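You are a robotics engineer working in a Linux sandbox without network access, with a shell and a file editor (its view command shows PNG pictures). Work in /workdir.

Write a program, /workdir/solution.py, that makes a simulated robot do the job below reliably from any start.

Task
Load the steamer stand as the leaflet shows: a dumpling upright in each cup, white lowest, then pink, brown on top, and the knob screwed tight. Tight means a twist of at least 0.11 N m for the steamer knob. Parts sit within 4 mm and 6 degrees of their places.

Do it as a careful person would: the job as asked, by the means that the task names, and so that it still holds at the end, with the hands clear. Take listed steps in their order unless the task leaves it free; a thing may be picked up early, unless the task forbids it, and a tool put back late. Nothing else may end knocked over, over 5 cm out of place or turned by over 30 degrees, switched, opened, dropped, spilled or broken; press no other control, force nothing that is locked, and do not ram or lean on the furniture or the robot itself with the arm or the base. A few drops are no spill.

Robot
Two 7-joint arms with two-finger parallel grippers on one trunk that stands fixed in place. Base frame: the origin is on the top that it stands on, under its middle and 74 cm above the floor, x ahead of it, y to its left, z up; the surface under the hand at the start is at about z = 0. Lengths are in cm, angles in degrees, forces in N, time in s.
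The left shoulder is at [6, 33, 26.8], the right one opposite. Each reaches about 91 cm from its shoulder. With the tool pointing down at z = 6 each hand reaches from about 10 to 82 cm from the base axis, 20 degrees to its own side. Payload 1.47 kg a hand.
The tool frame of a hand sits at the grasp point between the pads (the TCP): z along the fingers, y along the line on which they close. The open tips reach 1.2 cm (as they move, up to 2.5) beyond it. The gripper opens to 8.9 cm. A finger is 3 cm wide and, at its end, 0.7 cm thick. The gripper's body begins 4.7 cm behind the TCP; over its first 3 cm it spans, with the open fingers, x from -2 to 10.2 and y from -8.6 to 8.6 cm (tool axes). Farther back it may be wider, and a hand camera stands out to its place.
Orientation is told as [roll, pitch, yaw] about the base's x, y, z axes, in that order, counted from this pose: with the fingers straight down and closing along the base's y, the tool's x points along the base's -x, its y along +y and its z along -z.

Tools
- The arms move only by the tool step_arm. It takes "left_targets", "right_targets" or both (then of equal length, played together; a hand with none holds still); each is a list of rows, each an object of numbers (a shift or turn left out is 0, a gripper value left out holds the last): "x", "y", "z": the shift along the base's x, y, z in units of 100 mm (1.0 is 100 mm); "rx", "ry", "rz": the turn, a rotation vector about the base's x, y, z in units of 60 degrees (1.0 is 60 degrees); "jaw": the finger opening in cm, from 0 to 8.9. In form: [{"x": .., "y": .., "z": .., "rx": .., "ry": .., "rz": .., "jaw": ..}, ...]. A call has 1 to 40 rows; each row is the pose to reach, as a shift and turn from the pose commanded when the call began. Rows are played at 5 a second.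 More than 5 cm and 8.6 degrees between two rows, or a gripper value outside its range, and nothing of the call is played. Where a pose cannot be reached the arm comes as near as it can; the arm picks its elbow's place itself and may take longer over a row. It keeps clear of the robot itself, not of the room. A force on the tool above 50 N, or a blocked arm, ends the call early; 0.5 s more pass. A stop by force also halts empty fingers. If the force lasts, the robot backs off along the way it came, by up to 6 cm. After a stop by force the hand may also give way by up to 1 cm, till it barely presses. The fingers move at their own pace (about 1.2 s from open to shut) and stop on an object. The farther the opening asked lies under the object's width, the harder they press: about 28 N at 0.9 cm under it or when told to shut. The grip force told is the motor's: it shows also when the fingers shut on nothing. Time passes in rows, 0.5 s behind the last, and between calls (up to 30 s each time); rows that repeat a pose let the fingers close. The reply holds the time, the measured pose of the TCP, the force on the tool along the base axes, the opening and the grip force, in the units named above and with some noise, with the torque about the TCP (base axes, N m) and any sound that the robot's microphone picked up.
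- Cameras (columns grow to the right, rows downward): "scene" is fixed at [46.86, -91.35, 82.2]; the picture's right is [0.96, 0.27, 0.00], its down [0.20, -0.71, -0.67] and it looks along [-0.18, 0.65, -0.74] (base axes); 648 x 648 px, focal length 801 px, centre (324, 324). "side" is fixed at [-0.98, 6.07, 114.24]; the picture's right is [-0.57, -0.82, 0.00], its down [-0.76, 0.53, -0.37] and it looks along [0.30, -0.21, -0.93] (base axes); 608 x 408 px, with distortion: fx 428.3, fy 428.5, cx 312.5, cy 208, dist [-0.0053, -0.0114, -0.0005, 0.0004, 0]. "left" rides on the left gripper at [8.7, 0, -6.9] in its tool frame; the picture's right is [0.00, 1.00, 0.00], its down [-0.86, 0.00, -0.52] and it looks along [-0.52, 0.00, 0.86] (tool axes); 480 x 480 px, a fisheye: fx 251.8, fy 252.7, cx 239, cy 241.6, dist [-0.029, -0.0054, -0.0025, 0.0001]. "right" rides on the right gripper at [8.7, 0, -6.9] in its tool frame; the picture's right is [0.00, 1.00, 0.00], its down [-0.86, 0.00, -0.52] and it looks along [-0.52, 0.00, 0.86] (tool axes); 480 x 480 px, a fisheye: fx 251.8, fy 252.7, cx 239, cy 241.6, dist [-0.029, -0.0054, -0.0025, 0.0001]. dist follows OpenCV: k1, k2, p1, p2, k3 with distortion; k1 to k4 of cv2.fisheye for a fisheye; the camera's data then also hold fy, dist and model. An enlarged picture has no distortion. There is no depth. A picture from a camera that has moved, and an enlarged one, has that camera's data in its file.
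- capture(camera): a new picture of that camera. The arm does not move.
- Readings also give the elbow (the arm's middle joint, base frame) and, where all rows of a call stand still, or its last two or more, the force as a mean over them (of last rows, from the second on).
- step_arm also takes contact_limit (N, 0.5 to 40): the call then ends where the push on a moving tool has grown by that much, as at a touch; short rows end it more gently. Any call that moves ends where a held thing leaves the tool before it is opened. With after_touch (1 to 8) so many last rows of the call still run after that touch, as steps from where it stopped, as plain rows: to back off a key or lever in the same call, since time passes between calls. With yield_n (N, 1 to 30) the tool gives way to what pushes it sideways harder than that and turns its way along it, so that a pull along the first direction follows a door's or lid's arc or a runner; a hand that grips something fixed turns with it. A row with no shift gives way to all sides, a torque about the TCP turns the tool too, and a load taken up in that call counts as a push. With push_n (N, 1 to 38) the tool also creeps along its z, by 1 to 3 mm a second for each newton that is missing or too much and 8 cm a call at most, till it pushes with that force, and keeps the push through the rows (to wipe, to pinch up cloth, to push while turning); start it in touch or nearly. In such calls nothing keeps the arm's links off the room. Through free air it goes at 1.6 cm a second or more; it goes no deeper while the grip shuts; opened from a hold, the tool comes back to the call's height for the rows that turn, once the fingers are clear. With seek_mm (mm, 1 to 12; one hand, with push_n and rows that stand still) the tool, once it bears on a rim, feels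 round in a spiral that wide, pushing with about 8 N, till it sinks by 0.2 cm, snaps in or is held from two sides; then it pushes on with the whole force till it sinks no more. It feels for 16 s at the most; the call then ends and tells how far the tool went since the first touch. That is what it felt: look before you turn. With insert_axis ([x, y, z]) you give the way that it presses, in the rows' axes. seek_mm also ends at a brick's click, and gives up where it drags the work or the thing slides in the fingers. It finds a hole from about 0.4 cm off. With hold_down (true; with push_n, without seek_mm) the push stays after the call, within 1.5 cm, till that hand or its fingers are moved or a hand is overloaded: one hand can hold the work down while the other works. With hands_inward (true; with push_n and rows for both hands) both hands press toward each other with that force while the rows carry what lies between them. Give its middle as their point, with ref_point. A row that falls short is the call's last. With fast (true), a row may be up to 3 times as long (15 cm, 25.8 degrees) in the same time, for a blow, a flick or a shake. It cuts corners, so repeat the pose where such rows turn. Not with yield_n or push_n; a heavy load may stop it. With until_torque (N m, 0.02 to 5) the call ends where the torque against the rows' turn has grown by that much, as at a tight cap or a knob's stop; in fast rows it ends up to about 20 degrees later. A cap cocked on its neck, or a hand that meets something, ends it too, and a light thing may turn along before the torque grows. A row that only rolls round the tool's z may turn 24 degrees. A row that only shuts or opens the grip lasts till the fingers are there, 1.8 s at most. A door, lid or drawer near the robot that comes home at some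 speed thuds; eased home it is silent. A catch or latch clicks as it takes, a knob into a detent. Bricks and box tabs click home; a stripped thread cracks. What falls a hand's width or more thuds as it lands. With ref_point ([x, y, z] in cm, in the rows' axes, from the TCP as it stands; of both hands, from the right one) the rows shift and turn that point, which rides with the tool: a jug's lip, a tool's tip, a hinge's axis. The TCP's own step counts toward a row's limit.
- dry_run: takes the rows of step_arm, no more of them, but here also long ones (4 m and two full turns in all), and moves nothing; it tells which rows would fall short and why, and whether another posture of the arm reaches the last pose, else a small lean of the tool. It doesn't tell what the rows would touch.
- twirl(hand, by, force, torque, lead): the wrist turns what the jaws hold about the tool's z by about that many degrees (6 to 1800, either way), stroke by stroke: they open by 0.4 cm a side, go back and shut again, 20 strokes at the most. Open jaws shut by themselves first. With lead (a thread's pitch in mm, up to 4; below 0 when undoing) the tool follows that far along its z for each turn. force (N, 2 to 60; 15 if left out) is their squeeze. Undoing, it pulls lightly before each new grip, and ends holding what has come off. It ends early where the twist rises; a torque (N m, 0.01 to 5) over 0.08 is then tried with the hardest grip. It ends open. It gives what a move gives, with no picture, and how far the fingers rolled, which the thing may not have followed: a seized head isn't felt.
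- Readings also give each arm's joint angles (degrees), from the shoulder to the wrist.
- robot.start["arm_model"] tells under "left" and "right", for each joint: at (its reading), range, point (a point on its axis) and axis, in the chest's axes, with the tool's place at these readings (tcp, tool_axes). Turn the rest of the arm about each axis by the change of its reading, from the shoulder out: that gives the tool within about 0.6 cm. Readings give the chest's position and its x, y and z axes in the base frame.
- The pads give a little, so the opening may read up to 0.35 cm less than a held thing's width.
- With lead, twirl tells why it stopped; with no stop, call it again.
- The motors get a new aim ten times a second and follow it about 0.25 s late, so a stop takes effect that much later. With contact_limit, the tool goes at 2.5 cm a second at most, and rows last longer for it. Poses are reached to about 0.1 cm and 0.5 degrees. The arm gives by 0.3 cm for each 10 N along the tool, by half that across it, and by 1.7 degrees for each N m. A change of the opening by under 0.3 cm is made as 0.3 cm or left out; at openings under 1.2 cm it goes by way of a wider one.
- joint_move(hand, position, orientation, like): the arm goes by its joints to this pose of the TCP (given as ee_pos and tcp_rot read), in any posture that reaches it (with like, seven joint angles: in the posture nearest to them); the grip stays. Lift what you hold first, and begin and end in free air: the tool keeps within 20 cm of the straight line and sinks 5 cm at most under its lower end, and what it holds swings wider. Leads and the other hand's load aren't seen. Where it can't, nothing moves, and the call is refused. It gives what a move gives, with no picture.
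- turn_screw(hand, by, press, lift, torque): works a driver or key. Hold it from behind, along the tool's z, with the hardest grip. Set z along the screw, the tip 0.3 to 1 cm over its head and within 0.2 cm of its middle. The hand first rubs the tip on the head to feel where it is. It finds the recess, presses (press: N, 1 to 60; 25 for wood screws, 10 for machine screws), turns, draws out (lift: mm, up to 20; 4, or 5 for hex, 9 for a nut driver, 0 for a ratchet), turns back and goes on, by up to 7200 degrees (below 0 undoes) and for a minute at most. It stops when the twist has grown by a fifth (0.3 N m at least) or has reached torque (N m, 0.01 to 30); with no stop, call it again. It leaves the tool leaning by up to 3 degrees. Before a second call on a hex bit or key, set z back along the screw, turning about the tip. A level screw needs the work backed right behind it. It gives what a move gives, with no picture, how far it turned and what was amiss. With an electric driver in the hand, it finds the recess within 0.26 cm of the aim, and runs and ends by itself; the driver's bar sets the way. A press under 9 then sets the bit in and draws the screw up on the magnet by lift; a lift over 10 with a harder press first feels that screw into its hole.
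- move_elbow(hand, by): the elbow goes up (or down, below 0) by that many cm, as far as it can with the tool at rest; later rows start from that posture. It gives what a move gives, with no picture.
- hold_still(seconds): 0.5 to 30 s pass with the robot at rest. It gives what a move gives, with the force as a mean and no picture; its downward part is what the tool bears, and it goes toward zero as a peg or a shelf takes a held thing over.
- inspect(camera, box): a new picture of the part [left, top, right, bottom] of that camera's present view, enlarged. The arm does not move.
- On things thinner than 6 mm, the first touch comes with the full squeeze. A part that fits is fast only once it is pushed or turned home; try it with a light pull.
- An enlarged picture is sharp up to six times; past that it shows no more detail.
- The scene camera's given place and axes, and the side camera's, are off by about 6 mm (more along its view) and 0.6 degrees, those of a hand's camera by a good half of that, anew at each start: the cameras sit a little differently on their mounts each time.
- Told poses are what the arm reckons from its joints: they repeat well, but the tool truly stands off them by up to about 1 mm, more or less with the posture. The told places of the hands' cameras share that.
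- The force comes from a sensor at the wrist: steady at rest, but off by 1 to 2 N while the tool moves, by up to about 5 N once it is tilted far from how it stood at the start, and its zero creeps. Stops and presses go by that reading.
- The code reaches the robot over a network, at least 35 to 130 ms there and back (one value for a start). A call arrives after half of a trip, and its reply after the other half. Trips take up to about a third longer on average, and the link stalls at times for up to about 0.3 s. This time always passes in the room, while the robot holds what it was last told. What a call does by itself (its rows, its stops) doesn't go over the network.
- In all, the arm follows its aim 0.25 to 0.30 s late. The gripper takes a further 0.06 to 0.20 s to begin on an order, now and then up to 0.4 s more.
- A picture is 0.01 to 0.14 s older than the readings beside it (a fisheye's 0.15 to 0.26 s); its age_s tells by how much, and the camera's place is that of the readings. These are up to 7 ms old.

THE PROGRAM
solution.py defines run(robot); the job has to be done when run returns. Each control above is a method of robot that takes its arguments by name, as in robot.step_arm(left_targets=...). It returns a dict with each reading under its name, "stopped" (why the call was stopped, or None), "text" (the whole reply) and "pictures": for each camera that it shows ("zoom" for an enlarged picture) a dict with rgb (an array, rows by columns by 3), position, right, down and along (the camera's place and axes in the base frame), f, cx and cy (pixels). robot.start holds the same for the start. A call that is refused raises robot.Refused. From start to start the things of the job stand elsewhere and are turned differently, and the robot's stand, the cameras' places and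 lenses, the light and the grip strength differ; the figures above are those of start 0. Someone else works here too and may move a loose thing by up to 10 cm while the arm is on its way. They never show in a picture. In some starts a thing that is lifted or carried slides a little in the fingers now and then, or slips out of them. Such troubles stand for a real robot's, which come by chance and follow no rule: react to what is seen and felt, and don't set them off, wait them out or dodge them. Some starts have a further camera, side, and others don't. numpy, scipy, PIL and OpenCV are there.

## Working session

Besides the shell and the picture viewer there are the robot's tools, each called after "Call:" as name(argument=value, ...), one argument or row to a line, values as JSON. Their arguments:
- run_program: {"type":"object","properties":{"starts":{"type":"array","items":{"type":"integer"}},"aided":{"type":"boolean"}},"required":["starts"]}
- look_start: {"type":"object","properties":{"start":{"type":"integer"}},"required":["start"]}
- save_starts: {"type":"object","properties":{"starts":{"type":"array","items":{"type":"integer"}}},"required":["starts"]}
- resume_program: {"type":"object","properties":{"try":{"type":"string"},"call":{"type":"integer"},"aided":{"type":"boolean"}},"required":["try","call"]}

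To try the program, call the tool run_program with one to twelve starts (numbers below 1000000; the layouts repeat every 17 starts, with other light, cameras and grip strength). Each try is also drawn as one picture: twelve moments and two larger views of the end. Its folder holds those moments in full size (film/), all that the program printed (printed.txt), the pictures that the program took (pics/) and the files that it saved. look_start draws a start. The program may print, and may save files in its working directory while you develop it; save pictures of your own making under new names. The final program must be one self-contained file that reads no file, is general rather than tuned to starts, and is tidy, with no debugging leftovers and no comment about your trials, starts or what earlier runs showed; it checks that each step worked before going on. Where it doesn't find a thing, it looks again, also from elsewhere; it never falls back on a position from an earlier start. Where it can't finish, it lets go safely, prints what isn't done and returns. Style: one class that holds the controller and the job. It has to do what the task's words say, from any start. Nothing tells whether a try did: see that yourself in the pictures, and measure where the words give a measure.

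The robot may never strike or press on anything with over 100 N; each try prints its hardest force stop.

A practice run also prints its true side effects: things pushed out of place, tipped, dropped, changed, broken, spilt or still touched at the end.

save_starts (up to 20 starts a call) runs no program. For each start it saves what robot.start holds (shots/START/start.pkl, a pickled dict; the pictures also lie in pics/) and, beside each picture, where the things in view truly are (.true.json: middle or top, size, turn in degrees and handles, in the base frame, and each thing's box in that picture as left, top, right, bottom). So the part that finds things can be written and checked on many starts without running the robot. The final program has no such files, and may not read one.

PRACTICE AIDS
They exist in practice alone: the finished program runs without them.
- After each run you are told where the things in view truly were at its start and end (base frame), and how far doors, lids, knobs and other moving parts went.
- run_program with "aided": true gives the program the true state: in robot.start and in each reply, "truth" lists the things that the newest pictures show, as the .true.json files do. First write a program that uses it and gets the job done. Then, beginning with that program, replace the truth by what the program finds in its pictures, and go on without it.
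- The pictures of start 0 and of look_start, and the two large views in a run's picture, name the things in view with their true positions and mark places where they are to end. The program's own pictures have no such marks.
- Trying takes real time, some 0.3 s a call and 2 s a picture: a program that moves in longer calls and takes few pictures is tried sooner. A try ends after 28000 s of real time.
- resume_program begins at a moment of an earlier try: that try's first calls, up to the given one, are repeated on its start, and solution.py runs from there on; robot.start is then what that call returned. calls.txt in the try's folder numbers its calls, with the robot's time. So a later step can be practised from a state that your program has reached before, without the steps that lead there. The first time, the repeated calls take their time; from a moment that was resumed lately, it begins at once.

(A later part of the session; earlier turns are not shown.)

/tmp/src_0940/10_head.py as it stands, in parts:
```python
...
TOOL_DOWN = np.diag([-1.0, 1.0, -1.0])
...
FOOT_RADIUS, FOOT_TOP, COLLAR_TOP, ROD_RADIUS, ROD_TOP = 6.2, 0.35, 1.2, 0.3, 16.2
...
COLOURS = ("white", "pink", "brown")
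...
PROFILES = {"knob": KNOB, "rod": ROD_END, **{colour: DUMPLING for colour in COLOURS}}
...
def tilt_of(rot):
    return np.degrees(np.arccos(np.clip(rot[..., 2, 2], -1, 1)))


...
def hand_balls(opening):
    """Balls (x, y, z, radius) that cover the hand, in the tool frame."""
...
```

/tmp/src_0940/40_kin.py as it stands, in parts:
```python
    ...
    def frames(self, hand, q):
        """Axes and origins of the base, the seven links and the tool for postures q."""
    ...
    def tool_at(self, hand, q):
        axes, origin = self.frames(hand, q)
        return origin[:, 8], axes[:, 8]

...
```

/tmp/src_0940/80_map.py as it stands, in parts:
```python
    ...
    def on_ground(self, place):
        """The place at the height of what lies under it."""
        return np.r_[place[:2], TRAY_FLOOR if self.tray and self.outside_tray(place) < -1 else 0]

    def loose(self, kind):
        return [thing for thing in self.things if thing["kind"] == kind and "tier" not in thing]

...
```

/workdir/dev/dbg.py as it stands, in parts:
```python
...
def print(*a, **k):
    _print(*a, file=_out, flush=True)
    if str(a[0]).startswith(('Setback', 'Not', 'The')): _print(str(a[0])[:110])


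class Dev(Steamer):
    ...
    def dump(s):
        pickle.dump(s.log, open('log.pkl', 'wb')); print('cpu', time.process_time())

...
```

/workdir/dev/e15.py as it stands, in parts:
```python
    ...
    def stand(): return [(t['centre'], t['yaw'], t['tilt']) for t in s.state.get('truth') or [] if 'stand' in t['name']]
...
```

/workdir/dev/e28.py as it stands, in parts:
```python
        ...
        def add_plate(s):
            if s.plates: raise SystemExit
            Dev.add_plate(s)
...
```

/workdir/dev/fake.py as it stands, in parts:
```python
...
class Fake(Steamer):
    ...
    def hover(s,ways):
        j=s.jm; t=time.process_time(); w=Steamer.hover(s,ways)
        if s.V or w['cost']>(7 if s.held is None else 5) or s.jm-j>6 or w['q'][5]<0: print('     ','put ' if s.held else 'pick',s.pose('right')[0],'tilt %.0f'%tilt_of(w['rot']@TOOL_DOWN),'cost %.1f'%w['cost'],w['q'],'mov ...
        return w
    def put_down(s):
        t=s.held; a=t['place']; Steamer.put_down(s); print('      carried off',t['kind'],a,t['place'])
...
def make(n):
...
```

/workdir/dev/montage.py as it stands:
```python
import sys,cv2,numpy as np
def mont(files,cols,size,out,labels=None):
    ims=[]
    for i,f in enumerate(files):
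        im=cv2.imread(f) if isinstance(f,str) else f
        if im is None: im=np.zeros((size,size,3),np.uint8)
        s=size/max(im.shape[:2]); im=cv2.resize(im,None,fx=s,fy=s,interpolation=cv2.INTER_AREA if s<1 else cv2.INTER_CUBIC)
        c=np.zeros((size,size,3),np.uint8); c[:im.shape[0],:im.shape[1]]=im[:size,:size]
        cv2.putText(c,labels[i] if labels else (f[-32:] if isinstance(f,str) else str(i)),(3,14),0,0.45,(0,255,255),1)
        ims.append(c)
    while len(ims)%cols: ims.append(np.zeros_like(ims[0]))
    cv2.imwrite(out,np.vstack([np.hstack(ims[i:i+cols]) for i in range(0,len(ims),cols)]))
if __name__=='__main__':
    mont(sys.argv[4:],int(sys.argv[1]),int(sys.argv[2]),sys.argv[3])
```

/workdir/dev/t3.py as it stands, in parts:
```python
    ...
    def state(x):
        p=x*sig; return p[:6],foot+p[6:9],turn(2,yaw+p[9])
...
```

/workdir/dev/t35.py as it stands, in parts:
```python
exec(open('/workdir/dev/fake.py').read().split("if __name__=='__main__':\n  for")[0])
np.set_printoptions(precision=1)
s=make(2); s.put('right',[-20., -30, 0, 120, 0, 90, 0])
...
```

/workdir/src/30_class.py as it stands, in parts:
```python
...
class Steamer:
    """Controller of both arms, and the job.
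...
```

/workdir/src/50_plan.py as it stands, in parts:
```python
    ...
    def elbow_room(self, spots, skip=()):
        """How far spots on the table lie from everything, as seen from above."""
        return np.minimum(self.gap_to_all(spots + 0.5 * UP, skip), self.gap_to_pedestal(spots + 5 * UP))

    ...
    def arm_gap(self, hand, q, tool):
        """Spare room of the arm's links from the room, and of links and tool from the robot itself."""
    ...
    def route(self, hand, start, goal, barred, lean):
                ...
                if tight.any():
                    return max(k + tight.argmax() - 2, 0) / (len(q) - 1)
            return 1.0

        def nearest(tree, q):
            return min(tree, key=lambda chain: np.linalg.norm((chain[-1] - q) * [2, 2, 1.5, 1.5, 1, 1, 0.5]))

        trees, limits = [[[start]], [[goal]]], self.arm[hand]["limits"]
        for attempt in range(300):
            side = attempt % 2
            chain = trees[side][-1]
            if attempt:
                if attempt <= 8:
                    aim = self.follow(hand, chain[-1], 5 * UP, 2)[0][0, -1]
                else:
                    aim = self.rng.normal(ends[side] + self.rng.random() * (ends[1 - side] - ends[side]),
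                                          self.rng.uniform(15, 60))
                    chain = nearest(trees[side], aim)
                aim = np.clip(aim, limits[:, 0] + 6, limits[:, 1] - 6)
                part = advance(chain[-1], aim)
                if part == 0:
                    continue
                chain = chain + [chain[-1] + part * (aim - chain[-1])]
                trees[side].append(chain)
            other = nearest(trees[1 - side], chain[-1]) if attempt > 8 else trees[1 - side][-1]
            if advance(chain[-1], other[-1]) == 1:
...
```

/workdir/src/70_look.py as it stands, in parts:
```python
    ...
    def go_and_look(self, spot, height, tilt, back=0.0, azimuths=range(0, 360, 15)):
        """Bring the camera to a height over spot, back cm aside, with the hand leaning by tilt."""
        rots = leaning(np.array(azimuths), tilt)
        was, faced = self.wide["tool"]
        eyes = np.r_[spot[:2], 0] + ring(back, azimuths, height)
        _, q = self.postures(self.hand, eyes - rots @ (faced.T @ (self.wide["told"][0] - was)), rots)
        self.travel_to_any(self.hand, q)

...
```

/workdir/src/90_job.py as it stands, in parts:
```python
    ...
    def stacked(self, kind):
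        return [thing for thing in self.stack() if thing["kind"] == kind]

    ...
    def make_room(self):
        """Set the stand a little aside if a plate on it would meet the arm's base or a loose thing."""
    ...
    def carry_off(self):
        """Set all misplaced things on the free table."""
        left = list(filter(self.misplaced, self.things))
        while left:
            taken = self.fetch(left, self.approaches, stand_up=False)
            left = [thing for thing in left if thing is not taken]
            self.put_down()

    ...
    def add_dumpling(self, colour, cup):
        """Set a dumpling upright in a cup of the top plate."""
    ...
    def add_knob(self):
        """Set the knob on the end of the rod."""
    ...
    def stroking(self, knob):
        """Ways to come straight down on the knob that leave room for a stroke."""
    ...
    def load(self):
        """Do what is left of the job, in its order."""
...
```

```bash
cd /workdir; tail -32 runs/059_start83/log.txt | cut -c1-190; ls runs/051_start83/pics | sed -n 60,75p; cat runs/051_start83/pics/191*.json
```

```text
 153.6 c116 measure  #27 white [ 25.78 -58.35   0.4 ] sup 0.83 est-true [0.08 0.05 0.  ] tilt 0/0
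 155.3 c118 measure  #28 white [ 25.75 -58.36   0.4 ] sup 0.83 est-true [0.05 0.04 0.  ] tilt 0/0
 159.8 c121 gripped  white w 2.92 g 6.5 F [-0.2, 1.1, 0.9] T [-0.12, -0.05, 0.05]
 163.4 c124 held     #29 white [ 25.73 -58.33   7.38] sup 0.90 est-true [ 0.04  0.07 -0.02] tilt 1/0
 166.8 c127 measure  #30 plate [ 24.01 -12.16   1.18] sup 0.85 est-true [ 0.01  0.04 -0.02] tilt 0/1 dyaw -0
 169.2 c129 held     #31 white [ 23.95 -16.87   5.55] sup 0.88 est-true [-0.05  0.02  0.05] tilt 0/1
 169.2 c130 measure  #32 plate [ 24.01 -12.11   1.19] sup 0.75 est-true [ 0.01  0.09 -0.01] tilt 0/1 dyaw -0
 172.2 c132 lowered  white [ 23.97 -16.8    1.46] [ 23.88 -16.74   1.98] w 2.92 g 6.9 F [0.5, 0.7, -0.2] T [-0.11, 0.05, 0.04]
 177.5 c137 measure  #33 plate [ 24.08 -12.18   1.17] sup 0.88 est-true [-0.02  0.02 -0.03] tilt 0/0 dyaw 0
 177.5 c137 measure  #34 white [ 24.   -16.74   1.46] sup 0.82 est-true [ 0.1   0.06 -0.04] tilt 0/0
 177.5 c137 placed   seen 0.17 off 0.22 out 0.21 side -0.06 tilt 0 z 3.1
 186.5 c144 measure  #35 white [ 57.1 -64.5   0. ] sup 0.71 est-true [0.1 0.1 0. ] tilt 0/0
 188.2 c146 measure  #36 white [ 57.09 -64.49   0.  ] sup 0.65 est-true [0.09 0.11 0.  ] tilt 0/0
 193.2 c149 gripped  white w 2.96 g 7.3 F [-1.4, 0.6, 0.2] T [-0.1, -0.21, 0.08]
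 196.8 c152 held     #37 white [ 57.1  -64.29   6.8 ] sup 0.49 est-true [ 0.04  0.16 -0.1 ] tilt 6/1
 202.9 c156 measure  #38 plate [ 24.03 -12.18   1.16] sup 0.86 est-true [-0.07  0.02 -0.04] tilt 0/0 dyaw 0
 205.3 c158 held     #39 white [ 28.7  -12.35   5.58] sup 0.79 est-true [-0.06  0.03 -0.02] tilt 3/6
 205.3 c159 measure  #40 plate [ 24.03 -12.15   1.17] sup 0.76 est-true [-0.07  0.05 -0.03] tilt 0/0 dyaw 1
 208.2 c161 lowered  white [ 28.73 -12.1    1.46] [ 28.64 -12.29   2.  ] w 2.96 g 7.7 F [-1.2, 0.9, 0.0] T [-0.14, -0.18, 0.1]
 213.5 c166 measure  #41 plate [ 24.03 -12.2    1.15] sup 0.87 est-true [-0.07  0.   -0.05] tilt 0/0 dyaw 0
 213.5 c166 measure  #42 white [ 28.69 -12.36   1.46] sup 0.82 est-true [-0.01  0.14 -0.04] tilt 0/0
 213.5 c166 placed   seen 0.18 off 0.32 out 0.31 side 0.06 tilt 0 z 3.1
 217.0 c169 measure  #43 plate [ 24.05 -12.18   1.17] sup 0.95 est-true [-0.05  0.02 -0.03] tilt 0/0 dyaw 0
 217.0 c169 measure  #44 white [23.99 -7.51  1.46] sup 0.87 est-true [-0.01  0.09 -0.04] tilt 0/0
 217.0 c169 reviewed seen 0.06 off 0.14 out 0.07 side -0.12 tilt 0 z 3.1
 217.0 c169 measure  #45 white [ 19.36 -12.14   1.46] sup 0.88 est-true [-0.04  0.06 -0.04] tilt 0/0
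 217.0 c169 reviewed seen 0.05 off 0.00 out -0.00 side -0.00 tilt 0 z 3.1
 217.0 c169 measure  #46 white [ 23.95 -16.66   1.46] sup 0.88 est-true [ 0.05  0.14 -0.04] tilt 0/0
 217.0 c169 reviewed seen 0.25 off 0.22 out -0.15 side -0.17 tilt 0 z 3.1
 217.0 c169 measure  #47 white [ 28.68 -12.42   1.46] sup 0.87 est-true [-0.02  0.08 -0.04] tilt 0/0
 217.0 c169 reviewed seen 0.27 off 0.32 out 0.26 side -0.17 tilt 0 z 3.1
cpu 19.802817532
103_zoom.png
1045_zoom.json
1045_zoom.png
105_zoom.json
105_zoom.png
112_zoom.json
112_zoom.png
117_zoom.json
117_zoom.png
119_zoom.json
119_zoom.png
120_right.json
120_right.png
128_zoom.json
128_zoom.png
135_zoom.json
{"position": [22.09, -8.41, 28.02], "right": [0.4999, 0.8661, 0.0035], "down": [0.7557, -0.4381, 0.4868], "along": [0.4231, -0.2408, -0.8735], "f": 540.0, "cx": 305.2, "cy": 496.0, "age_s": 0.227}
```

```bash
cd /workdir; cat dev/lib.py; python - <<'EOF'
import json,numpy as np,cv2
for n in (228,266):
    j=json.load(open(f'runs/051_start83/pics/{n}_zoom.json')); im=cv2.imread(f'runs/051_start83/pics/{n}_zoom.png'); h,w=im.shape[:2]
    d=np.array(j['along'])+np.array(j['right'])*(w/2-j['cx'])/j['f']+np.array(j['down'])*(h/2-j['cy'])/j['f']
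    p=np.array(j['position']); print(p, p+d*(1.4-p[2])/d[2])
ims=[cv2.resize(cv2.imread(f'runs/051_start83/pics/{n}.png'),(640,640)) for n in ('207_right','191_zoom')]
cv2.imwrite('/tmp/v.png',np.hstack(ims))
EOF
ls runs/051_start83/pics | grep -E '^(19|20|33|34|35|36|37|38)[0-9]_.*png' | tr '\n' ' '
```

```text
import glob,pickle,time,sys,types,os
os.environ.setdefault('OMP_NUM_THREADS','1')
exec(''.join(open(f).read() for f in sorted(glob.glob('/workdir/src/*.py'))))
sys.path.insert(0,'/workdir/dev')
from montage import mont
np.set_printoptions(precision=2,suppress=True,linewidth=170)
SHIFT={0:0,1:-20,2:0,3:-10,4:-10,5:0,6:0,7:-20,8:-20,9:-20,10:-5,11:-15,12:-20,13:0,14:-20,15:-10,16:-20}
def draw(view,pts,col=(0,255,0),im=None,k=1):
    if im is None: im=cv2.resize(view['rgb'][:,:,::-1],None,fx=k,fy=k,interpolation=cv2.INTER_CUBIC)
    for u in project(view,np.reshape(pts,(-1,3))):
        if np.isfinite(u).all() and abs(u).max()<5000: cv2.circle(im,tuple(int(x) for x in ((u+.5)*k-.5)*16),16,col,-1,cv2.LINE_AA,4)
    return im
SURV=[0,1,2,3,4,5,6,7,8,9,10,12]
def survey(s): return pickle.load(open(f'/workdir/runs/008_start{s}/survey.pkl','rb'))
[ -2.6  -86.85  14.04] [  6.06292254 -81.39641202   1.4       ]
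[ -2.84 -86.45  13.94] [  5.82119892 -80.98554037   1.4       ]
191_zoom.png 198_right.png 201_right.png 203_right.png 205_right.png 207_right.png 331_right.png 333_right.png 336_right.png 339_zoom.png 342_zoom.png 345_zoom.png 351_zoom.png 353_zoom.png 360_zoom.png 363_zoom.png 369_zoom.png 373_zoom.png 375_zoom.png 382_zoom.png 385_zoom.png 387_zoom.png 388_right.png 
```

View /tmp/v.png

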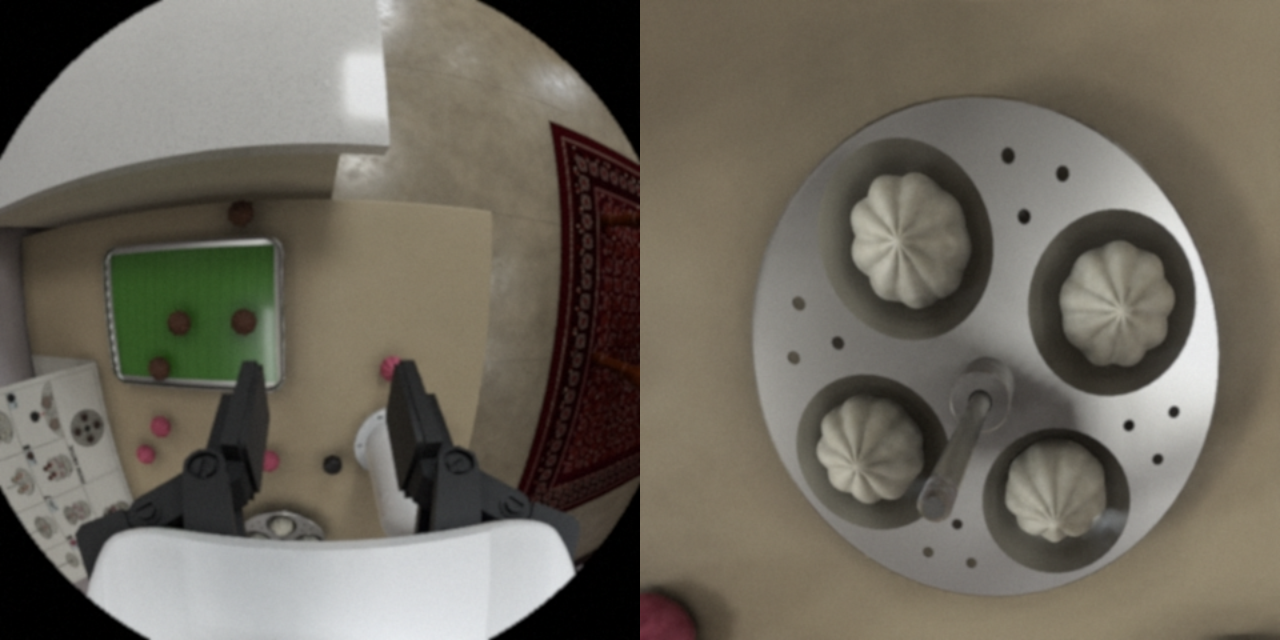

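```bash
cd /workdir; cat dev/ends.py; python dev/ends.py 051
```

```text
import glob,sys,cv2,numpy as np
ims=[]
for r in sorted(glob.glob('/workdir/runs/%s_*'%sys.argv[1])):
    P=sorted(glob.glob(r+'/pics/*_zoom.png'),key=lambda p:int(p.split('/')[-1].split('_')[0]))
    for p in P[-2:]:
        im=cv2.resize(cv2.imread(p),(250,250),interpolation=cv2.INTER_AREA); cv2.putText(im,r.split('start')[-1],(5,22),0,0.8,(0,255,255),2); ims.append(im)
while len(ims)%6: ims.append(0*ims[0])
cv2.imwrite('/tmp/v.png',np.vstack([np.hstack(ims[i:i+6]) for i in range(0,len(ims),6)]))
```

View /tmp/v.png

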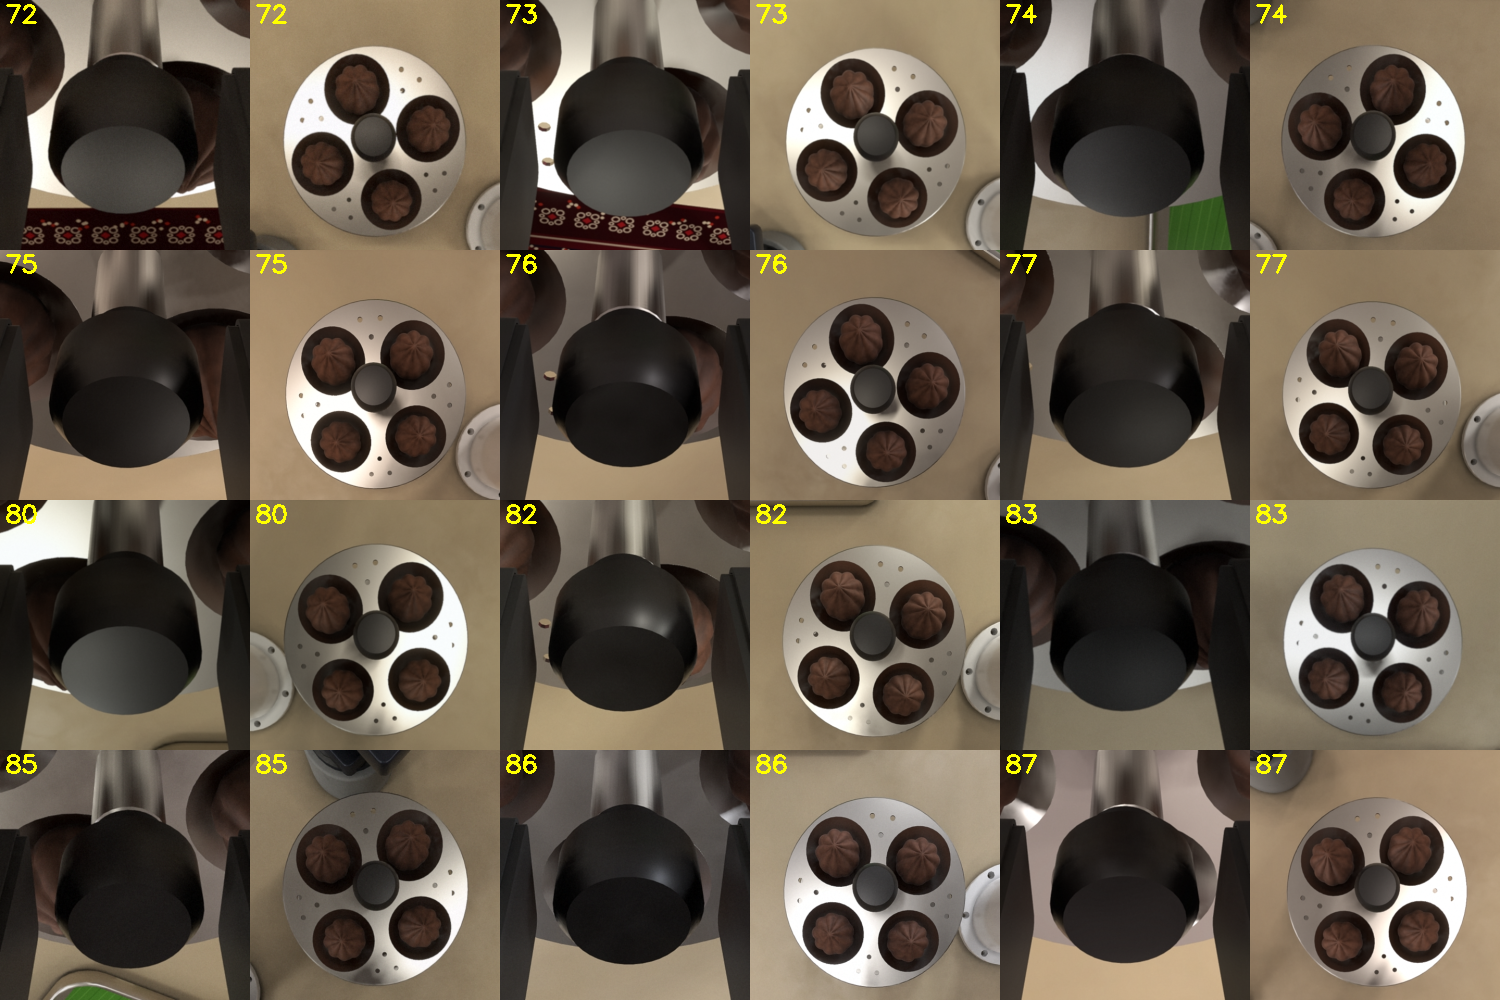

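```bash
cd /workdir; grep -h POSTURE runs/*/log.txt | cut -c1-190; echo; grep -h REFUSED runs/*/log.txt | cut -c1-330 | head -12; cat > /tmp/o.py <<'EOF'
exec(open('/workdir/dev/t35.py').read().split("if __name__=='__main__':\n  rows")[0])
for f in glob.glob('runs/058*/legs.pkl'):
    for i,L in enumerate(pickle.load(open(f,'rb'))):
        if any(m['dt'] is None or abs(m['b']-m['q']).max()>8 for m in L):
            for m in L: print(f[-14:],i,m['a'],m['q'],m.get('b'),m['dt'],'gap %.1f'%s.arm_gap('left',m['q'][None],hand_balls(8.9))[0],s.tool_at('left',m['q'])[0][0], s.frames('left',m['q'])[1][0,4])
print(s.arm['left']['limits'].T, s.arm['right']['limits'].T)
EOF
python /tmp/o.py
```

```text
       POSTURE [  4.1  -1.2   0.9 107.7 -16.5  86.4 131.7] [  9.19  -1.04  -4.04 107.53 -16.47  86.45 131.9 ]
       POSTURE [  48.5    9.5  -10.6  116.9    2.3   53.9 -151.3] [  53.39    9.53  -15.71  117.12    3.19   53.74 -152.  ]
       POSTURE [ 34.1  -3.8  32.  129.1  21.7  78.1  -2.4] [ 27.97  -3.98  37.92 128.92  22.05  78.51  -2.79]
       POSTURE [-49.1  -2.4  -6.7 145.2 -34.6  29.7 -96.6] [-65.9   -2.4   10.1  145.37 -33.62  29.24 -97.31]
       POSTURE [ -60.     8.2    3.6  133.2  -32.3   27.4 -109.1] [ -65.44    8.28    8.98  133.06  -33.23   27.89 -108.59]
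       POSTURE [ -9.5   0.4 -19.5 139.7 -31.7  37.6 -83.9] [-35.55   0.4    6.5  139.81 -32.15  37.51 -83.68]
       POSTURE [ 37.1   6.3   4.4 120.7  -0.6  53.1 -39.3] [ 44.75   6.28  -3.56 120.73   0.49  53.   -40.  ]
       POSTURE [  57.2    5.   -16.2  122.5    1.7   52.7 -150.9] [  68.17    5.41  -27.45  122.54    3.13   52.7  -152.  ]
       POSTURE [ 41.7   6.3  -1.2 120.7   0.1  53.1  39.6] [ 36.57   6.21   4.05 120.82  -0.55  52.99  40.  ]
       POSTURE [  67.9    2.6  -29.5  125.9    1.6   51.9 -150.7] [  84.68    3.35  -46.52  125.83    3.09   51.91 -152.  ]
       POSTURE [ 36.6   3.6   1.2 124.2   0.   52.2  39.4] [ 31.29   3.59   6.7  124.33  -0.53  52.11  40.  ]
       POSTURE [  8.2 -84.   -9.6 170.6  47.9  89.9  96.9] [  61.44 -110.    -39.03  175.     -7.19   66.08  146.36]
       POSTURE [ 21.9  -1.5   6.8 130.3   0.2  51.3  39.4] [ 43.16  -1.63 -14.46 130.44  -0.52  51.14  40.  ]
       POSTURE [  5.1 -53.6 -37.6  95.1 -10.   92.1 -86.6] [ 43.41 -74.26 -23.37  91.65 -44.03 109.57 -58.67]
       POSTURE [ 34.3  -3.2   5.4 142.9  -3.4  60.4  -8.2] [ 49.01  -3.37  -9.33 143.02  -4.33  60.35  -7.35]
       POSTURE [ 34.2  -3.2   5.6 142.9  -3.3  60.4  -8.1] [ 49.01  -3.37  -9.33 143.02  -4.33  60.35  -7.35]
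       POSTURE [ 81.4   5.7 -12.1 107.7 -14.2  99.5 -23.1] [ 97.84  -4.54 -21.27 115.87 -13.17 103.64 -17.1 ]
       POSTURE [  76.6    2.2  -38.5  126.6    1.9   51.8 -151.5] [  92.94    2.86  -55.04  126.62    2.99   51.78 -152.  ]
       POSTURE [ 10.6  -1.4 -25.1 141.5 -31.1  42.3 -70.6] [ -2.75  -1.1  -11.56 141.22 -30.65  42.54 -71.01]
       POSTURE [  77.7    2.4  -39.5  126.4    2.    51.7 -151.5] [  90.11    3.05  -51.98  126.34    3.06   51.82 -152.  ]
       POSTURE [ 44.3   3.1  -6.6 124.8   0.6  52.4  38.9] [ 30.32   3.03   7.65 125.    -0.51  51.99  40.  ]
       POSTURE [-34.8   2.7  -7.2 139.6 -33.1  31.2 -94.2] [-47.3    2.67   5.44 139.62 -34.33  31.49 -93.32]
       POSTURE [ 23.3  -2.4   4.6 131.2   0.3  51.   39.2] [ 38.22  -2.23 -10.2  131.05  -0.51  51.14  40.  ]
       POSTURE [ 16.2 -85.5 -14.1 170.5  47.8  92.  118.6] [  63.01 -110.    -37.76  175.      2.64   67.12  160.72]
       POSTURE [ 25.7  -9.9   5.5 139.7   6.2  68.5  11.7] [ 58.42 -26.69   1.22 144.11  -0.01  82.29  -0.55]
       POSTURE [  0.7 -74.6  -7.7 137.    9.7  53.8  31.8] [ 21.82 -78.13 -11.35 136.86 -15.46  54.58  51.88]
       POSTURE [-75.9  -4.1 -13.1 145.8  31.2  38.5  76.2] [-88.54  -3.81  -0.52 145.54  32.26  38.91  75.46]
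       POSTURE [ 43.5   2.6  -6.4 125.4   0.4  52.   39.4] [ 28.51   2.64   8.7  125.44  -0.51  51.96  40.  ]
       POSTURE [ 12.3   0.5  15.1 128.   -0.3  51.3  40. ] [ -4.32   0.78  31.82 127.73  -0.53  51.61  40.  ]
       POSTURE [ 28.  -3.  13.  99.   5. 140.  17.] [ 40.  -3.   1.  99.   5. 140.  18.]
       POSTURE [ -0.5   0.3  28.1 128.3  -0.1  51.2  39.7] [-15.36   0.57  42.99 128.08  -0.5   51.5   40.  ]

       REFUSED joint_move it found no way there; nothing moved [118.7  13.8 -89.2 136.9  32.7  64.6 111.3] [123.67 -12.41 -67.32 135.64  13.15  82.76  73.35]
       REFUSED joint_move it found no way there; nothing moved [118.7  13.8 -89.2 136.9  32.7  64.6 111.3] [124.11 -27.55 -58.83 143.9    2.43  87.75  53.56]
       REFUSED joint_move it found no way there; nothing moved [133.   -2.8 -89.4 139.8  17.5  82.4  81.7] [131.5  -26.83 -70.78 146.28  -0.05  89.62  54.21]
       REFUSED joint_move it found no way there; nothing moved [133.   -2.8 -89.4 139.8  17.5  82.4  81.7] [127.73 -71.31 -33.15 159.03 -32.4  105.19  -3.65]
       REFUSED joint_move it found no way there; nothing moved [133.   -2.8 -89.4 139.8  17.5  82.4  81.7] [141.56 -80.53 -39.21 157.41 -36.99 114.14   8.  ]
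       REFUSED joint_move it found no way there; nothing moved [133.   -2.8 -89.4 139.8  17.5  82.4  81.7] [143.84 -76.7  -33.59 149.44 -31.41 118.36   7.87]
       REFUSED joint_move it found no way there; nothing moved [ 37.8  21.7 -16.9 115.7   1.1  97.8  -2. ] [115.6   18.45 -96.88 120.4    6.95  87.07 152.38]
       REFUSED joint_move it found no way there; nothing moved [ 37.8  21.7 -16.9 115.7   1.1  97.8  -2. ] [106.19  20.52 -86.32 125.     9.78  79.43 151.51]
       REFUSED joint_move it found no way there; nothing moved [ 37.8  16.5 -16.9 113.4  -0.2 104.9  -1.3] [106.19  20.52 -86.32 125.     9.78  79.43 151.51]
       REFUSED joint_move it found no way there; nothing moved [ 37.7  12.7 -16.7 109.6  -1.1 112.4  -1. ] [ 97.13  25.67 -76.26 128.11  15.18  72.5  148.53]
       REFUSED joint_move it found no way there; nothing moved [ 69.9 -18.5  -9.5 137.9   2.9  96.7   8.7] [ 79.89 -70.03  12.65 161.12 -14.08 109.55  71.03]
       REFUSED joint_move it found no way there; nothing moved [ 21.  -38.   -2.2 151.7   2.7  86.2   8.8] [ -35.54 -102.87    1.64  174.74   64.64   20.98  154.4 ]
art87/legs.pkl 0 [-70.8 -25.5 -66.6  72.7  33.2 128.6 -82.9] [-33.2  -9.8 -38.4  94.3   5.7 150.4 -97.5] [-33.3  -9.6 -38.5  94.2   5.8 150.3 -97.4] 2.3999999999999986 gap 2.3 [11.8 50.6 46.7] [ 3.5 35.2 56.4]
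art87/legs.pkl 0 [-33.3  -9.6 -38.5  94.2   5.8 150.3 -97.4] [-62.4 -34.3 -62.6  73.5  25.2 124.1 -75.1] [-70.2 -25.2 -67.4  72.2  33.4 128.9 -83.3] 1.6999999999999993 gap 10.2 [-13.5  52.3  60. ] [-4.8 22.3 52.4]
art87/legs.pkl 0 [-70.2 -25.2 -67.4  72.2  33.4 128.9 -83.3] [-33.2  -9.8 -38.4  94.3   5.7 150.4 -97.5] [-33.1  -9.5 -38.6  94.2   5.7 150.5 -97.8] 1.7000000000000028 gap 2.3 [11.8 50.6 46.7] [ 3.5 35.2 56.4]
art87/legs.pkl 0 [-33.1  -9.5 -38.6  94.2   5.7 150.5 -97.8] [-62.4 -34.3 -62.6  73.5  25.2 124.1 -75.1] [-70.  -25.2 -67.3  72.   33.  128.9 -83.1] 1.5999999999999979 gap 10.2 [-13.5  52.3  60. ] [-4.8 22.3 52.4]
art87/legs.pkl 5 [-94.1 -47.9  41.3  91.4   0.4 108.3 -52.9] [-91.5 -34.5  64.9 121.1 -17.3 142.3 -37.1] [-88.8 -31.6  63.5 120.7 -16.8 143.1 -33.4] 2.299999999999997 gap 7.3 [17.2 38.5 40.9] [11.2 18.4 52.2]
art87/legs.pkl 5 [-88.8 -31.6  63.5 120.7 -16.8 143.1 -33.4] [-117.4  -63.2   35.9   90.2   17.9  112.2  -72.8] [-81.4 -39.6  41.7  90.8  -8.6 109.3 -42.8] 1.5 gap 10.4 [30.8 46.3 55.1] [19.9 12.9 43.8]
art87/legs.pkl 5 [-81.4 -39.6  41.7  90.8  -8.6 109.3 -42.8] [-91.5 -34.5  64.9 121.1 -17.3 142.3 -37.1] [-91.3 -34.   65.  121.  -17.3 142.5 -36.7] 1.5 gap 7.3 [17.2 38.5 40.9] [11.2 18.4 52.2]
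art87/legs.pkl 5 [-91.3 -34.   65.  121.  -17.3 142.5 -36.7] [-117.4  -63.2   35.9   90.2   17.9  112.2  -72.8] [-81.3 -39.4  41.6  90.7  -8.5 109.5 -42.8] 1.5 gap 10.4 [30.8 46.3 55.1] [19.9 12.9 43.8]
art87/legs.pkl 22 [-123.8  -55.9   13.7   89.9  -57.8   95.   -58. ] [ -60.5    8.5  -35.7   35.8  -13.   143.6 -106.7] [ -69.2    8.1  -23.    35.4  -15.9  144.1 -104.9] 2.1000000000000227 gap 4.8 [ 1.1 63.4 61. ] [ 7.6 42.  55.1]
art87/legs.pkl 22 [ -69.2    8.1  -23.    35.4  -15.9  144.1 -104.9] [-126.   -56.5   13.3   90.5  -56.2   93.3  -58.5] [-88.5 -47.3  19.   88.3 -85.7 120.2 -50.9] 3.0 gap 11.3 [-6.7 33.8 80.4] [19.7 16.2 47.2]
art87/legs.pkl 22 [-88.5 -47.3  19.   88.3 -85.7 120.2 -50.9] [ -60.5    8.5  -35.7   35.8  -13.   143.6 -106.7] [ -61.6    8.4  -34.2   35.9  -13.   143.5 -106.6] 2.3000000000000114 gap 4.8 [ 1.1 63.4 61. ] [ 7.6 42.  55.1]
art87/legs.pkl 22 [ -61.6    8.4  -34.2   35.9  -13.   143.5 -106.6] [-126.   -56.5   13.3   90.5  -56.2   93.3  -58.5] [-88.  -47.   19.2  87.9 -86.2 120.9 -50.5] 2.1999999999999886 gap 11.3 [-6.7 33.8 80.4] [19.7 16.2 47.2]
art87/legs.pkl 23 [-44.5 -46.6 -34.6  52.8  -7.6 161.5  -1.6] [-76.  -14.1  10.2  84.6  27.2 111.3 -34.6] [-72.2 -14.    7.4  84.6  26.4 110.9 -33.9] 2.599999999999966 gap 13.6 [31.4 58.5 52.4] [ 6.4 30.7 56.5]
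art87/legs.pkl 23 [-72.2 -14.    7.4  84.6  26.4 110.9 -33.9] [-44.7 -46.5 -35.   52.7  -7.5 161.6  -2.3] [-67.1 -34.5 -46.3  54.7  -6.9 158.7 -35.9] 2.7000000000000455 gap 2.3 [-12.   33.6  59.7] [-9.1 22.3 50.1]
art87/legs.pkl 23 [-67.1 -34.5 -46.3  54.7  -6.9 158.7 -35.9] [-76.  -14.1  10.2  84.6  27.2 111.3 -34.6] [-72.  -13.6   7.2  84.1  26.3 111.3 -34. ] 2.599999999999966 gap 13.6 [31.4 58.5 52.4] [ 6.4 30.7 56.5]
art87/legs.pkl 23 [-72.  -13.6   7.2  84.1  26.3 111.3 -34. ] [-44.7 -46.5 -35.   52.7  -7.5 161.6  -2.3] [-67.7 -34.2 -46.4  54.8  -7.  158.6 -36.5] 2.6999999999999886 gap 2.3 [-12.   33.6  59.7] [-9.1 22.3 50.1]
art87/legs.pkl 28 [  -8.5  -55.   -22.3   69.6  -14.9   98.3 -127.6] [-52.2 -20.3 -60.2 106.3  17.8  62.5 -96.9] [-50.8 -21.1 -61.1 106.3  16.9  62.4 -96.5] 1.6999999999999886 gap 10.9 [-11.2  81.   42.5] [-2.3 29.7 55.2]
art87/legs.pkl 28 [-50.8 -21.1 -61.1 106.3  16.9  62.4 -96.5] [  -9.6  -54.7  -23.    69.6  -13.5   98.  -128.3] [ -30.7  -46.3  -32.    69.9    9.7   97.3 -142.9] 1.900000000000034 gap 9.7 [ 3.9 56.9 75.7] [-15.2  31.5  47.7]
art87/legs.pkl 28 [ -30.7  -46.3  -32.    69.9    9.7   97.3 -142.9] [-52.2 -20.3 -60.2 106.3  17.8  62.5 -96.9] [-50.9 -21.4 -61.  106.5  16.8  62.2 -96.4] 1.8000000000000114 gap 10.9 [-11.2  81.   42.5] [-2.3 29.7 55.2]
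art87/legs.pkl 28 [-50.9 -21.4 -61.  106.5  16.8  62.2 -96.4] [  -9.6  -54.7  -23.    69.6  -13.5   98.  -128.3] [ -30.4  -46.5  -31.7   70.1    9.2   97.1 -142.7] 1.6999999999999886 gap 9.7 [ 3.9 56.9 75.7] [-15.2  31.5  47.7]
art87/legs.pkl 30 [-134.5  -24.3   18.2   66.2 -174.9  -94.6  125.4] [-67.7 -30.8  29.2  86.    1.1 115.  -55.1] None None gap 9.0 [31.  45.1 55. ] [ 4.2 21.8 54.3]
art87/legs.pkl 30 [-134.5  -24.3   18.2   66.2 -174.9  -94.6  125.4] [-90.5 -52.5   4.5 104.1 -17.2  91.2 -34.6] [-134.5  -24.3   18.2   66.2 -174.9  -94.6  125.4] 1.0 gap 4.1 [ 1.8 55.5 62.3] [ 6.6 12.9 48.8]
art87/legs.pkl 30 [-134.5  -24.3   18.2   66.2 -174.9  -94.6  125.4] [-67.7 -30.8  29.2  86.    1.1 115.  -55.1] None None gap 9.0 [31.  45.1 55. ] [ 4.2 21.8 54.3]
art87/legs.pkl 30 [-134.5  -24.3   18.2   66.2 -174.9  -94.6  125.4] [-90.5 -52.5   4.5 104.1 -17.2  91.2 -34.6] [-134.5  -24.3   18.2   66.2 -174.9  -94.6  125.4] 0.9000000000000341 gap 4.1 [ 1.8 55.5 62.3] [ 6.6 12.9 48.8]
art85/legs.pkl 0 [-48.7  14.2 -38.4  85.6 -29.2 109.8 -74.8] [-31.   -3.9 -18.7  65.1 -44.5 132.1 -52.1] [-24.8  -4.2 -24.2  65.2 -45.1 132.3 -52. ] 2.0 gap 10.0 [11.2 65.5 59.4] [ 7.7 36.  56.4]
art85/legs.pkl 0 [-24.8  -4.2 -24.2  65.2 -45.1 132.3 -52. ] [-48.3  14.5 -39.2  85.4 -29.  109.8 -75.2] [-47.2  15.2 -40.9  85.2 -28.7 109.7 -75.6] 1.299999999999999 gap 12.2 [-2.4 75.6 37.8] [11.  43.6 54.2]
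art85/legs.pkl 0 [-47.2  15.2 -40.9  85.2 -28.7 109.7 -75.6] [-31.   -3.9 -18.7  65.1 -44.5 132.1 -52.1] [-22.4  -4.3 -26.4  65.  -45.1 132.4 -51.6] 1.3000000000000007 gap 10.0 [11.2 65.5 59.4] [ 7.7 36.  56.4]
art85/legs.pkl 0 [-22.4  -4.3 -26.4  65.  -45.1 132.4 -51.6] [-48.3  14.5 -39.2  85.4 -29.  109.8 -75.2] [-48.4  14.6 -39.2  85.4 -29.  109.7 -75.3] 1.3999999999999986 gap 12.2 [-2.4 75.6 37.8] [11.  43.6 54.2]
art85/legs.pkl 1 [-11.5 -35.  -22.4  99.7 -75.6 110.7 -48.8] [-38.9  -7.2 -55.2  54.7 -31.4 139.9 -87.6] [-38.4  -7.2 -55.9  54.5 -31.3 140.  -87.7] 1.8000000000000007 gap 5.3 [-10.5  57.6  59.6] [ 2.7 35.9 56.2]
art85/legs.pkl 1 [-38.4  -7.2 -55.9  54.5 -31.3 140.  -87.7] [ -8.9 -35.8 -23.1  99.8 -77.  112.1 -48.5] None None gap 11.6 [ 4.8 70.9 61.9] [-7.4 33.  53.4]
art85/legs.pkl 1 [-38.4  -7.2 -55.9  54.5 -31.3 140.  -87.7] [-38.9  -7.2 -55.2  54.7 -31.4 139.9 -87.6] [-38.3  -7.2 -55.9  54.5 -31.4 140.  -87.6] 0.9000000000000021 gap 5.3 [-10.5  57.6  59.6] [ 2.7 35.9 56.2]
art85/legs.pkl 1 [-38.3  -7.2 -55.9  54.5 -31.4 140.  -87.6] [ -8.9 -35.8 -23.1  99.8 -77.  112.1 -48.5] [-44.4   4.7 -18.7  57.1 127.8 -92.9 113. ] 8.899999999999999 gap 11.6 [ 4.8 70.9 61.9] [-7.4 33.  53.4]
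[[-175. -116. -175.   -3. -175.    0. -175.]
 [ 175.  118.  175.  181.  175.  178.  175.]] [[-175. -116. -175.   -3. -175.    0. -175.]
 [ 175.  118.  175.  181.  175.  178.  175.]]
```

```bash
cd /workdir; nproc; cat > dev/t36.py <<'EOF'
exec(open('/workdir/dev/fake.py').read().split("if __name__=='__main__':\n  for")[0])
from multiprocessing import Pool
def one(a):
    n,seed=a; s=make(n); s.rng=np.random.default_rng(seed); out=[]; rng=np.random.default_rng(seed)
    if seed:
        for t in s.things:
            if t['kind'] in PROFILES and rng.random()<0.5:
                for _ in range(20):
                    p=s.on_ground(t['place']+np.r_[rng.uniform(-7,7,2),0])
                    if s.elbow_room(p[None],[t])[0]>3.2 and p[0]>0: t['place']=p; break
    def route(*a):
        c=Steamer.route(s,*a); out.append((n,c,a[1],a[2])); return c
    s.route=route; s.hover=lambda w: Steamer.hover(s,w); s.put_down=lambda: Steamer.put_down(s); err=None; t0=time.process_time()
    try:
        for c in COLOURS:
            s.carry_off(); s.make_room(); s.carry_off(); s.add_plate()
            for cup in range(4):
                if s.loose(c): s.add_dumpling(c,cup)
            s.go_and_look(s.stand['place'], ROD_TOP + 19, -20, -3)
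        if s.loose('knob'):
            s.add_knob(); s.hover(s.stroking(s.stacked('knob')[0]))
    except Setback as e: err=str(e)
    rows=[]
    for n,c,a,b in out:
        if c is None: rows.append(dict(n=n,nodes=0)); continue
        q=np.vstack([np.linspace(x,y,10) for x,y in zip(c,c[1:])]); A,O=s.frames('right',q); T=tilt_of(A[:,8]@TOOL_DOWN)
        rows.append(dict(n=n,nodes=len(c),direct=abs(a-b).max(),length=sum(abs(x-y).max() for x,y in zip(c,c[1:])),tilt=T.max(),tiltends=T[[0,-1]].max(),j2=q[:,1].min(),elbow=O[:,4,2].min(),elbowends=O[[0,-1],4,2].min(),x=O[:,8,0].min(),z=O[:,8,2].max(),path=np.linalg.norm(np.diff(O[:,8],axis=0),axis=1).sum(),dist=np.linalg.norm(O[0,8]-O[-1,8])))
    return n,seed,err,s.jm,s.deg,time.process_time()-t0,rows
if __name__=='__main__':
    with Pool(int(os.environ.get('J',4))) as P: R=P.map(one,[(n,k) for k in map(int,sys.argv[1:]) for n in range(17)],1)
    print('errors',[(r[0],r[1],r[2]) for r in R if r[2]]); print('moves',np.mean([r[3] for r in R]),'deg',np.mean([r[4] for r in R]),'cpu',np.mean([r[5] for r in R]))
    rows=[x for r in R for x in r[6]]; print(len(rows),np.bincount([x['nodes'] for x in rows])); rows=[x for x in rows if x['nodes']]
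    for x in sorted(rows,key=lambda x:x['dist']-x['path'])[:22]: print(' '.join('%s %.0f'%kv for kv in x.items()))
    print('tilt>75',sum(x['tilt']>75 for x in rows),'j2<-50',sum(x['j2']<-50 for x in rows),'x<0',sum(x['x']<0 for x in rows))
EOF
time timeout 560 python dev/t36.py 0 1
```

```text
2
errors []
moves 56.1764705882353 deg 2813.336723502165 cpu 12.201216678176468
1210 [  0   0 693 440  74   2   1]
n 4 nodes 4 direct 122 length 269 tilt 45 tiltends 37 j2 -61 elbow 45 elbowends 45 x 5 z 76 path 246 dist 41
n 0 nodes 4 direct 131 length 208 tilt 124 tiltends 37 j2 -63 elbow 45 elbowends 45 x 2 z 101 path 243 dist 44
n 6 nodes 6 direct 67 length 314 tilt 86 tiltends 37 j2 -88 elbow 32 elbowends 52 x -12 z 66 path 211 dist 22
n 5 nodes 4 direct 98 length 222 tilt 137 tiltends 37 j2 -82 elbow 36 elbowends 45 x 5 z 91 path 231 dist 52
n 3 nodes 4 direct 88 length 204 tilt 99 tiltends 37 j2 -102 elbow 25 elbowends 46 x -3 z 73 path 213 dist 45
n 5 nodes 3 direct 121 length 209 tilt 77 tiltends 37 j2 -62 elbow 45 elbowends 45 x 6 z 79 path 198 dist 43
n 0 nodes 3 direct 79 length 132 tilt 104 tiltends 20 j2 -85 elbow 35 elbowends 45 x 2 z 83 path 156 dist 14
n 4 nodes 4 direct 87 length 169 tilt 66 tiltends 37 j2 -61 elbow 45 elbowends 45 x 6 z 77 path 194 dist 53
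n 3 nodes 3 direct 112 length 263 tilt 83 tiltends 37 j2 -60 elbow 46 elbowends 46 x 9 z 84 path 176 dist 37
n 6 nodes 3 direct 140 length 200 tilt 54 tiltends 20 j2 -21 elbow 50 elbowends 50 x 21 z 76 path 171 dist 49
n 3 nodes 3 direct 112 length 159 tilt 53 tiltends 37 j2 -60 elbow 46 elbowends 46 x 9 z 48 path 156 dist 37
n 5 nodes 3 direct 121 length 231 tilt 76 tiltends 37 j2 -62 elbow 45 elbowends 45 x 2 z 71 path 161 dist 43
n 0 nodes 3 direct 69 length 169 tilt 24 tiltends 20 j2 -63 elbow 45 elbowends 45 x 5 z 39 path 151 dist 42
n 4 nodes 3 direct 78 length 164 tilt 69 tiltends 20 j2 -61 elbow 45 elbowends 45 x 6 z 26 path 108 dist 14
n 0 nodes 4 direct 79 length 247 tilt 83 tiltends 20 j2 -85 elbow 34 elbowends 45 x -17 z 53 path 95 dist 14
n 4 nodes 3 direct 122 length 131 tilt 38 tiltends 37 j2 -61 elbow 45 elbowends 45 x 6 z 60 path 115 dist 41
n 6 nodes 4 direct 159 length 190 tilt 53 tiltends 20 j2 -27 elbow 50 elbowends 50 x 26 z 44 path 117 dist 43
n 0 nodes 3 direct 128 length 155 tilt 31 tiltends 27 j2 -62 elbow 43 elbowends 49 x 9 z 42 path 131 dist 60
n 0 nodes 5 direct 68 length 218 tilt 63 tiltends 20 j2 -63 elbow 45 elbowends 45 x -3 z 46 path 109 dist 39
n 4 nodes 3 direct 78 length 158 tilt 20 tiltends 20 j2 -73 elbow 39 elbowends 45 x 6 z 26 path 73 dist 14
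n 7 nodes 3 direct 121 length 198 tilt 60 tiltends 20 j2 -51 elbow 49 elbowends 49 x -11 z 31 path 93 dist 47
n 15 nodes 4 direct 75 length 154 tilt 67 tiltends 20 j2 -46 elbow 48 elbowends 48 x 19 z 54 path 111 dist 65
tilt>75 10 j2<-50 409 x<0 5
real	3m33.133s
user	6m41.512s
sys	0m15.010s
```

```bash
cd /workdir; cp -r src dev/src_v3; cat > dev/t37.py <<'EOF'
exec(open('/workdir/dev/t36.py').read().split("def one")[0])
import copy
def one(a):
    n,seed=a; s=make(n); s.rng=np.random.default_rng(seed); out=[]; rng=np.random.default_rng(seed)
    if seed:
        for t in s.things:
            if t['kind'] in PROFILES and rng.random()<0.5:
                for _ in range(20):
                    p=s.on_ground(t['place']+np.r_[rng.uniform(-7,7,2),0])
                    if s.elbow_room(p[None],[t])[0]>3.2 and p[0]>0: t['place']=p; break
    def route(*a):
        st=s.rng.bit_generator.state['state']['state']; c=Steamer.route(s,*a)
        if st!=s.rng.bit_generator.state['state']['state']: out.append((n,a,copy.deepcopy({k:s.__dict__[k] for k in ('things','held','stand','plates')}),{k:v for k,v in s.state.items() if k.startswith(('left','right'))}))
        return c
    s.route=route; s.hover=lambda w: Steamer.hover(s,w); s.put_down=lambda: Steamer.put_down(s)
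    try:
        for c in COLOURS:
            s.carry_off(); s.make_room(); s.carry_off(); s.add_plate()
            for cup in range(4):
                if s.loose(c): s.add_dumpling(c,cup)
            s.go_and_look(s.stand['place'], ROD_TOP + 19, -20, -3)
        if s.loose('knob'):
            s.add_knob(); s.hover(s.stroking(s.stacked('knob')[0]))
    except Setback as e: pass
    return out
if __name__=='__main__':
    with Pool(2) as P: R=P.map(one,[(n,k) for k in (0,1,2,3) for n in range(17)],1)
    R=sum(R,[]); print(len(R)); pickle.dump(R,open('dev/hard.pkl','wb'))
EOF
time timeout 570 python dev/t37.py
```

```text
82
real	7m6.157s
user	13m27.854s
sys	0m15.714s
```

```bash
cd /workdir; cat > dev/t38.py <<'EOF'
exec(open('/workdir/dev/t36.py').read().split("def one")[0])
H=pickle.load(open('dev/hard.pkl','rb'))
def one(i):
    n,a,d,st=H[i]; s=make(n); s.__dict__.update(d); s.state.update(st); s.rng=np.random.default_rng(i); t=time.process_time()
    c=Steamer.route(s,*a); t=time.process_time()-t
    if c is None: return dict(i=i,nodes=0,t=t)
    q=np.vstack([np.linspace(x,y,10) for x,y in zip(c,c[1:])]); A,O=s.frames('right',q); T=tilt_of(A[:,8]@TOOL_DOWN)
    return dict(i=i,n=n,nodes=len(c),t=t,direct=abs(c[0]-c[-1]).max(),length=sum(abs(x-y).max() for x,y in zip(c,c[1:])),tilt=T.max(),j2=q[:,1].min(),elbow=O[:,4,2].min(),x=O[:,8,0].min(),z=O[:,8,2].max(),path=np.linalg.norm(np.diff(O[:,8],axis=0),axis=1).sum(),dist=np.linalg.norm(O[0,8]-O[-1,8]))
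if __name__=='__main__':
    with Pool(2) as P: R=P.map(one,range(len(H)),1)
    print('fail',[r['i'] for r in R if not r['nodes']],'time %.1f max %.1f'%(np.mean([r['t'] for r in R]),max(r['t'] for r in R))); R=[r for r in R if r['nodes']]
    for k in ('path','length','tilt','z','nodes'): print(k,np.quantile([r[k] for r in R],[.5,.75,.9,1]))
    print('x',np.quantile([r['x'] for r in R],[0,.1]))
EOF
python dev/t38.py
python - <<'EOF'
p='/workdir/src/50_plan.py'; s=open(p).read()
s=s.replace("""                    aim = self.rng.normal(ends[side] + self.rng.random() * (ends[1 - side] - ends[side]),
                                          self.rng.uniform(15, 60))
""","""                    aim = self.rng.normal(start + self.rng.random() * (goal - start), 8 + attempt / 7)
""").replace("for attempt in range(300):","for attempt in range(400):")
open(p,'w').write(s)
EOF
python dev/t38.py
```

```text
fail [] time 0.2 max 0.5
path [ 90. 140. 179. 413.]
length [142. 180. 229. 311.]
tilt [ 39.  69.  84. 133.]
z [41. 52. 71. 98.]
nodes [3. 4. 5. 5.]
x [-70.   1.]
fail [] time 0.3 max 1.1
path [ 61.  79.  87. 126.]
length [114. 134. 159. 193.]
tilt [37. 37. 42. 55.]
z [29. 36. 44. 67.]
nodes [3. 4. 4. 5.]
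x [-3.  5.]
```

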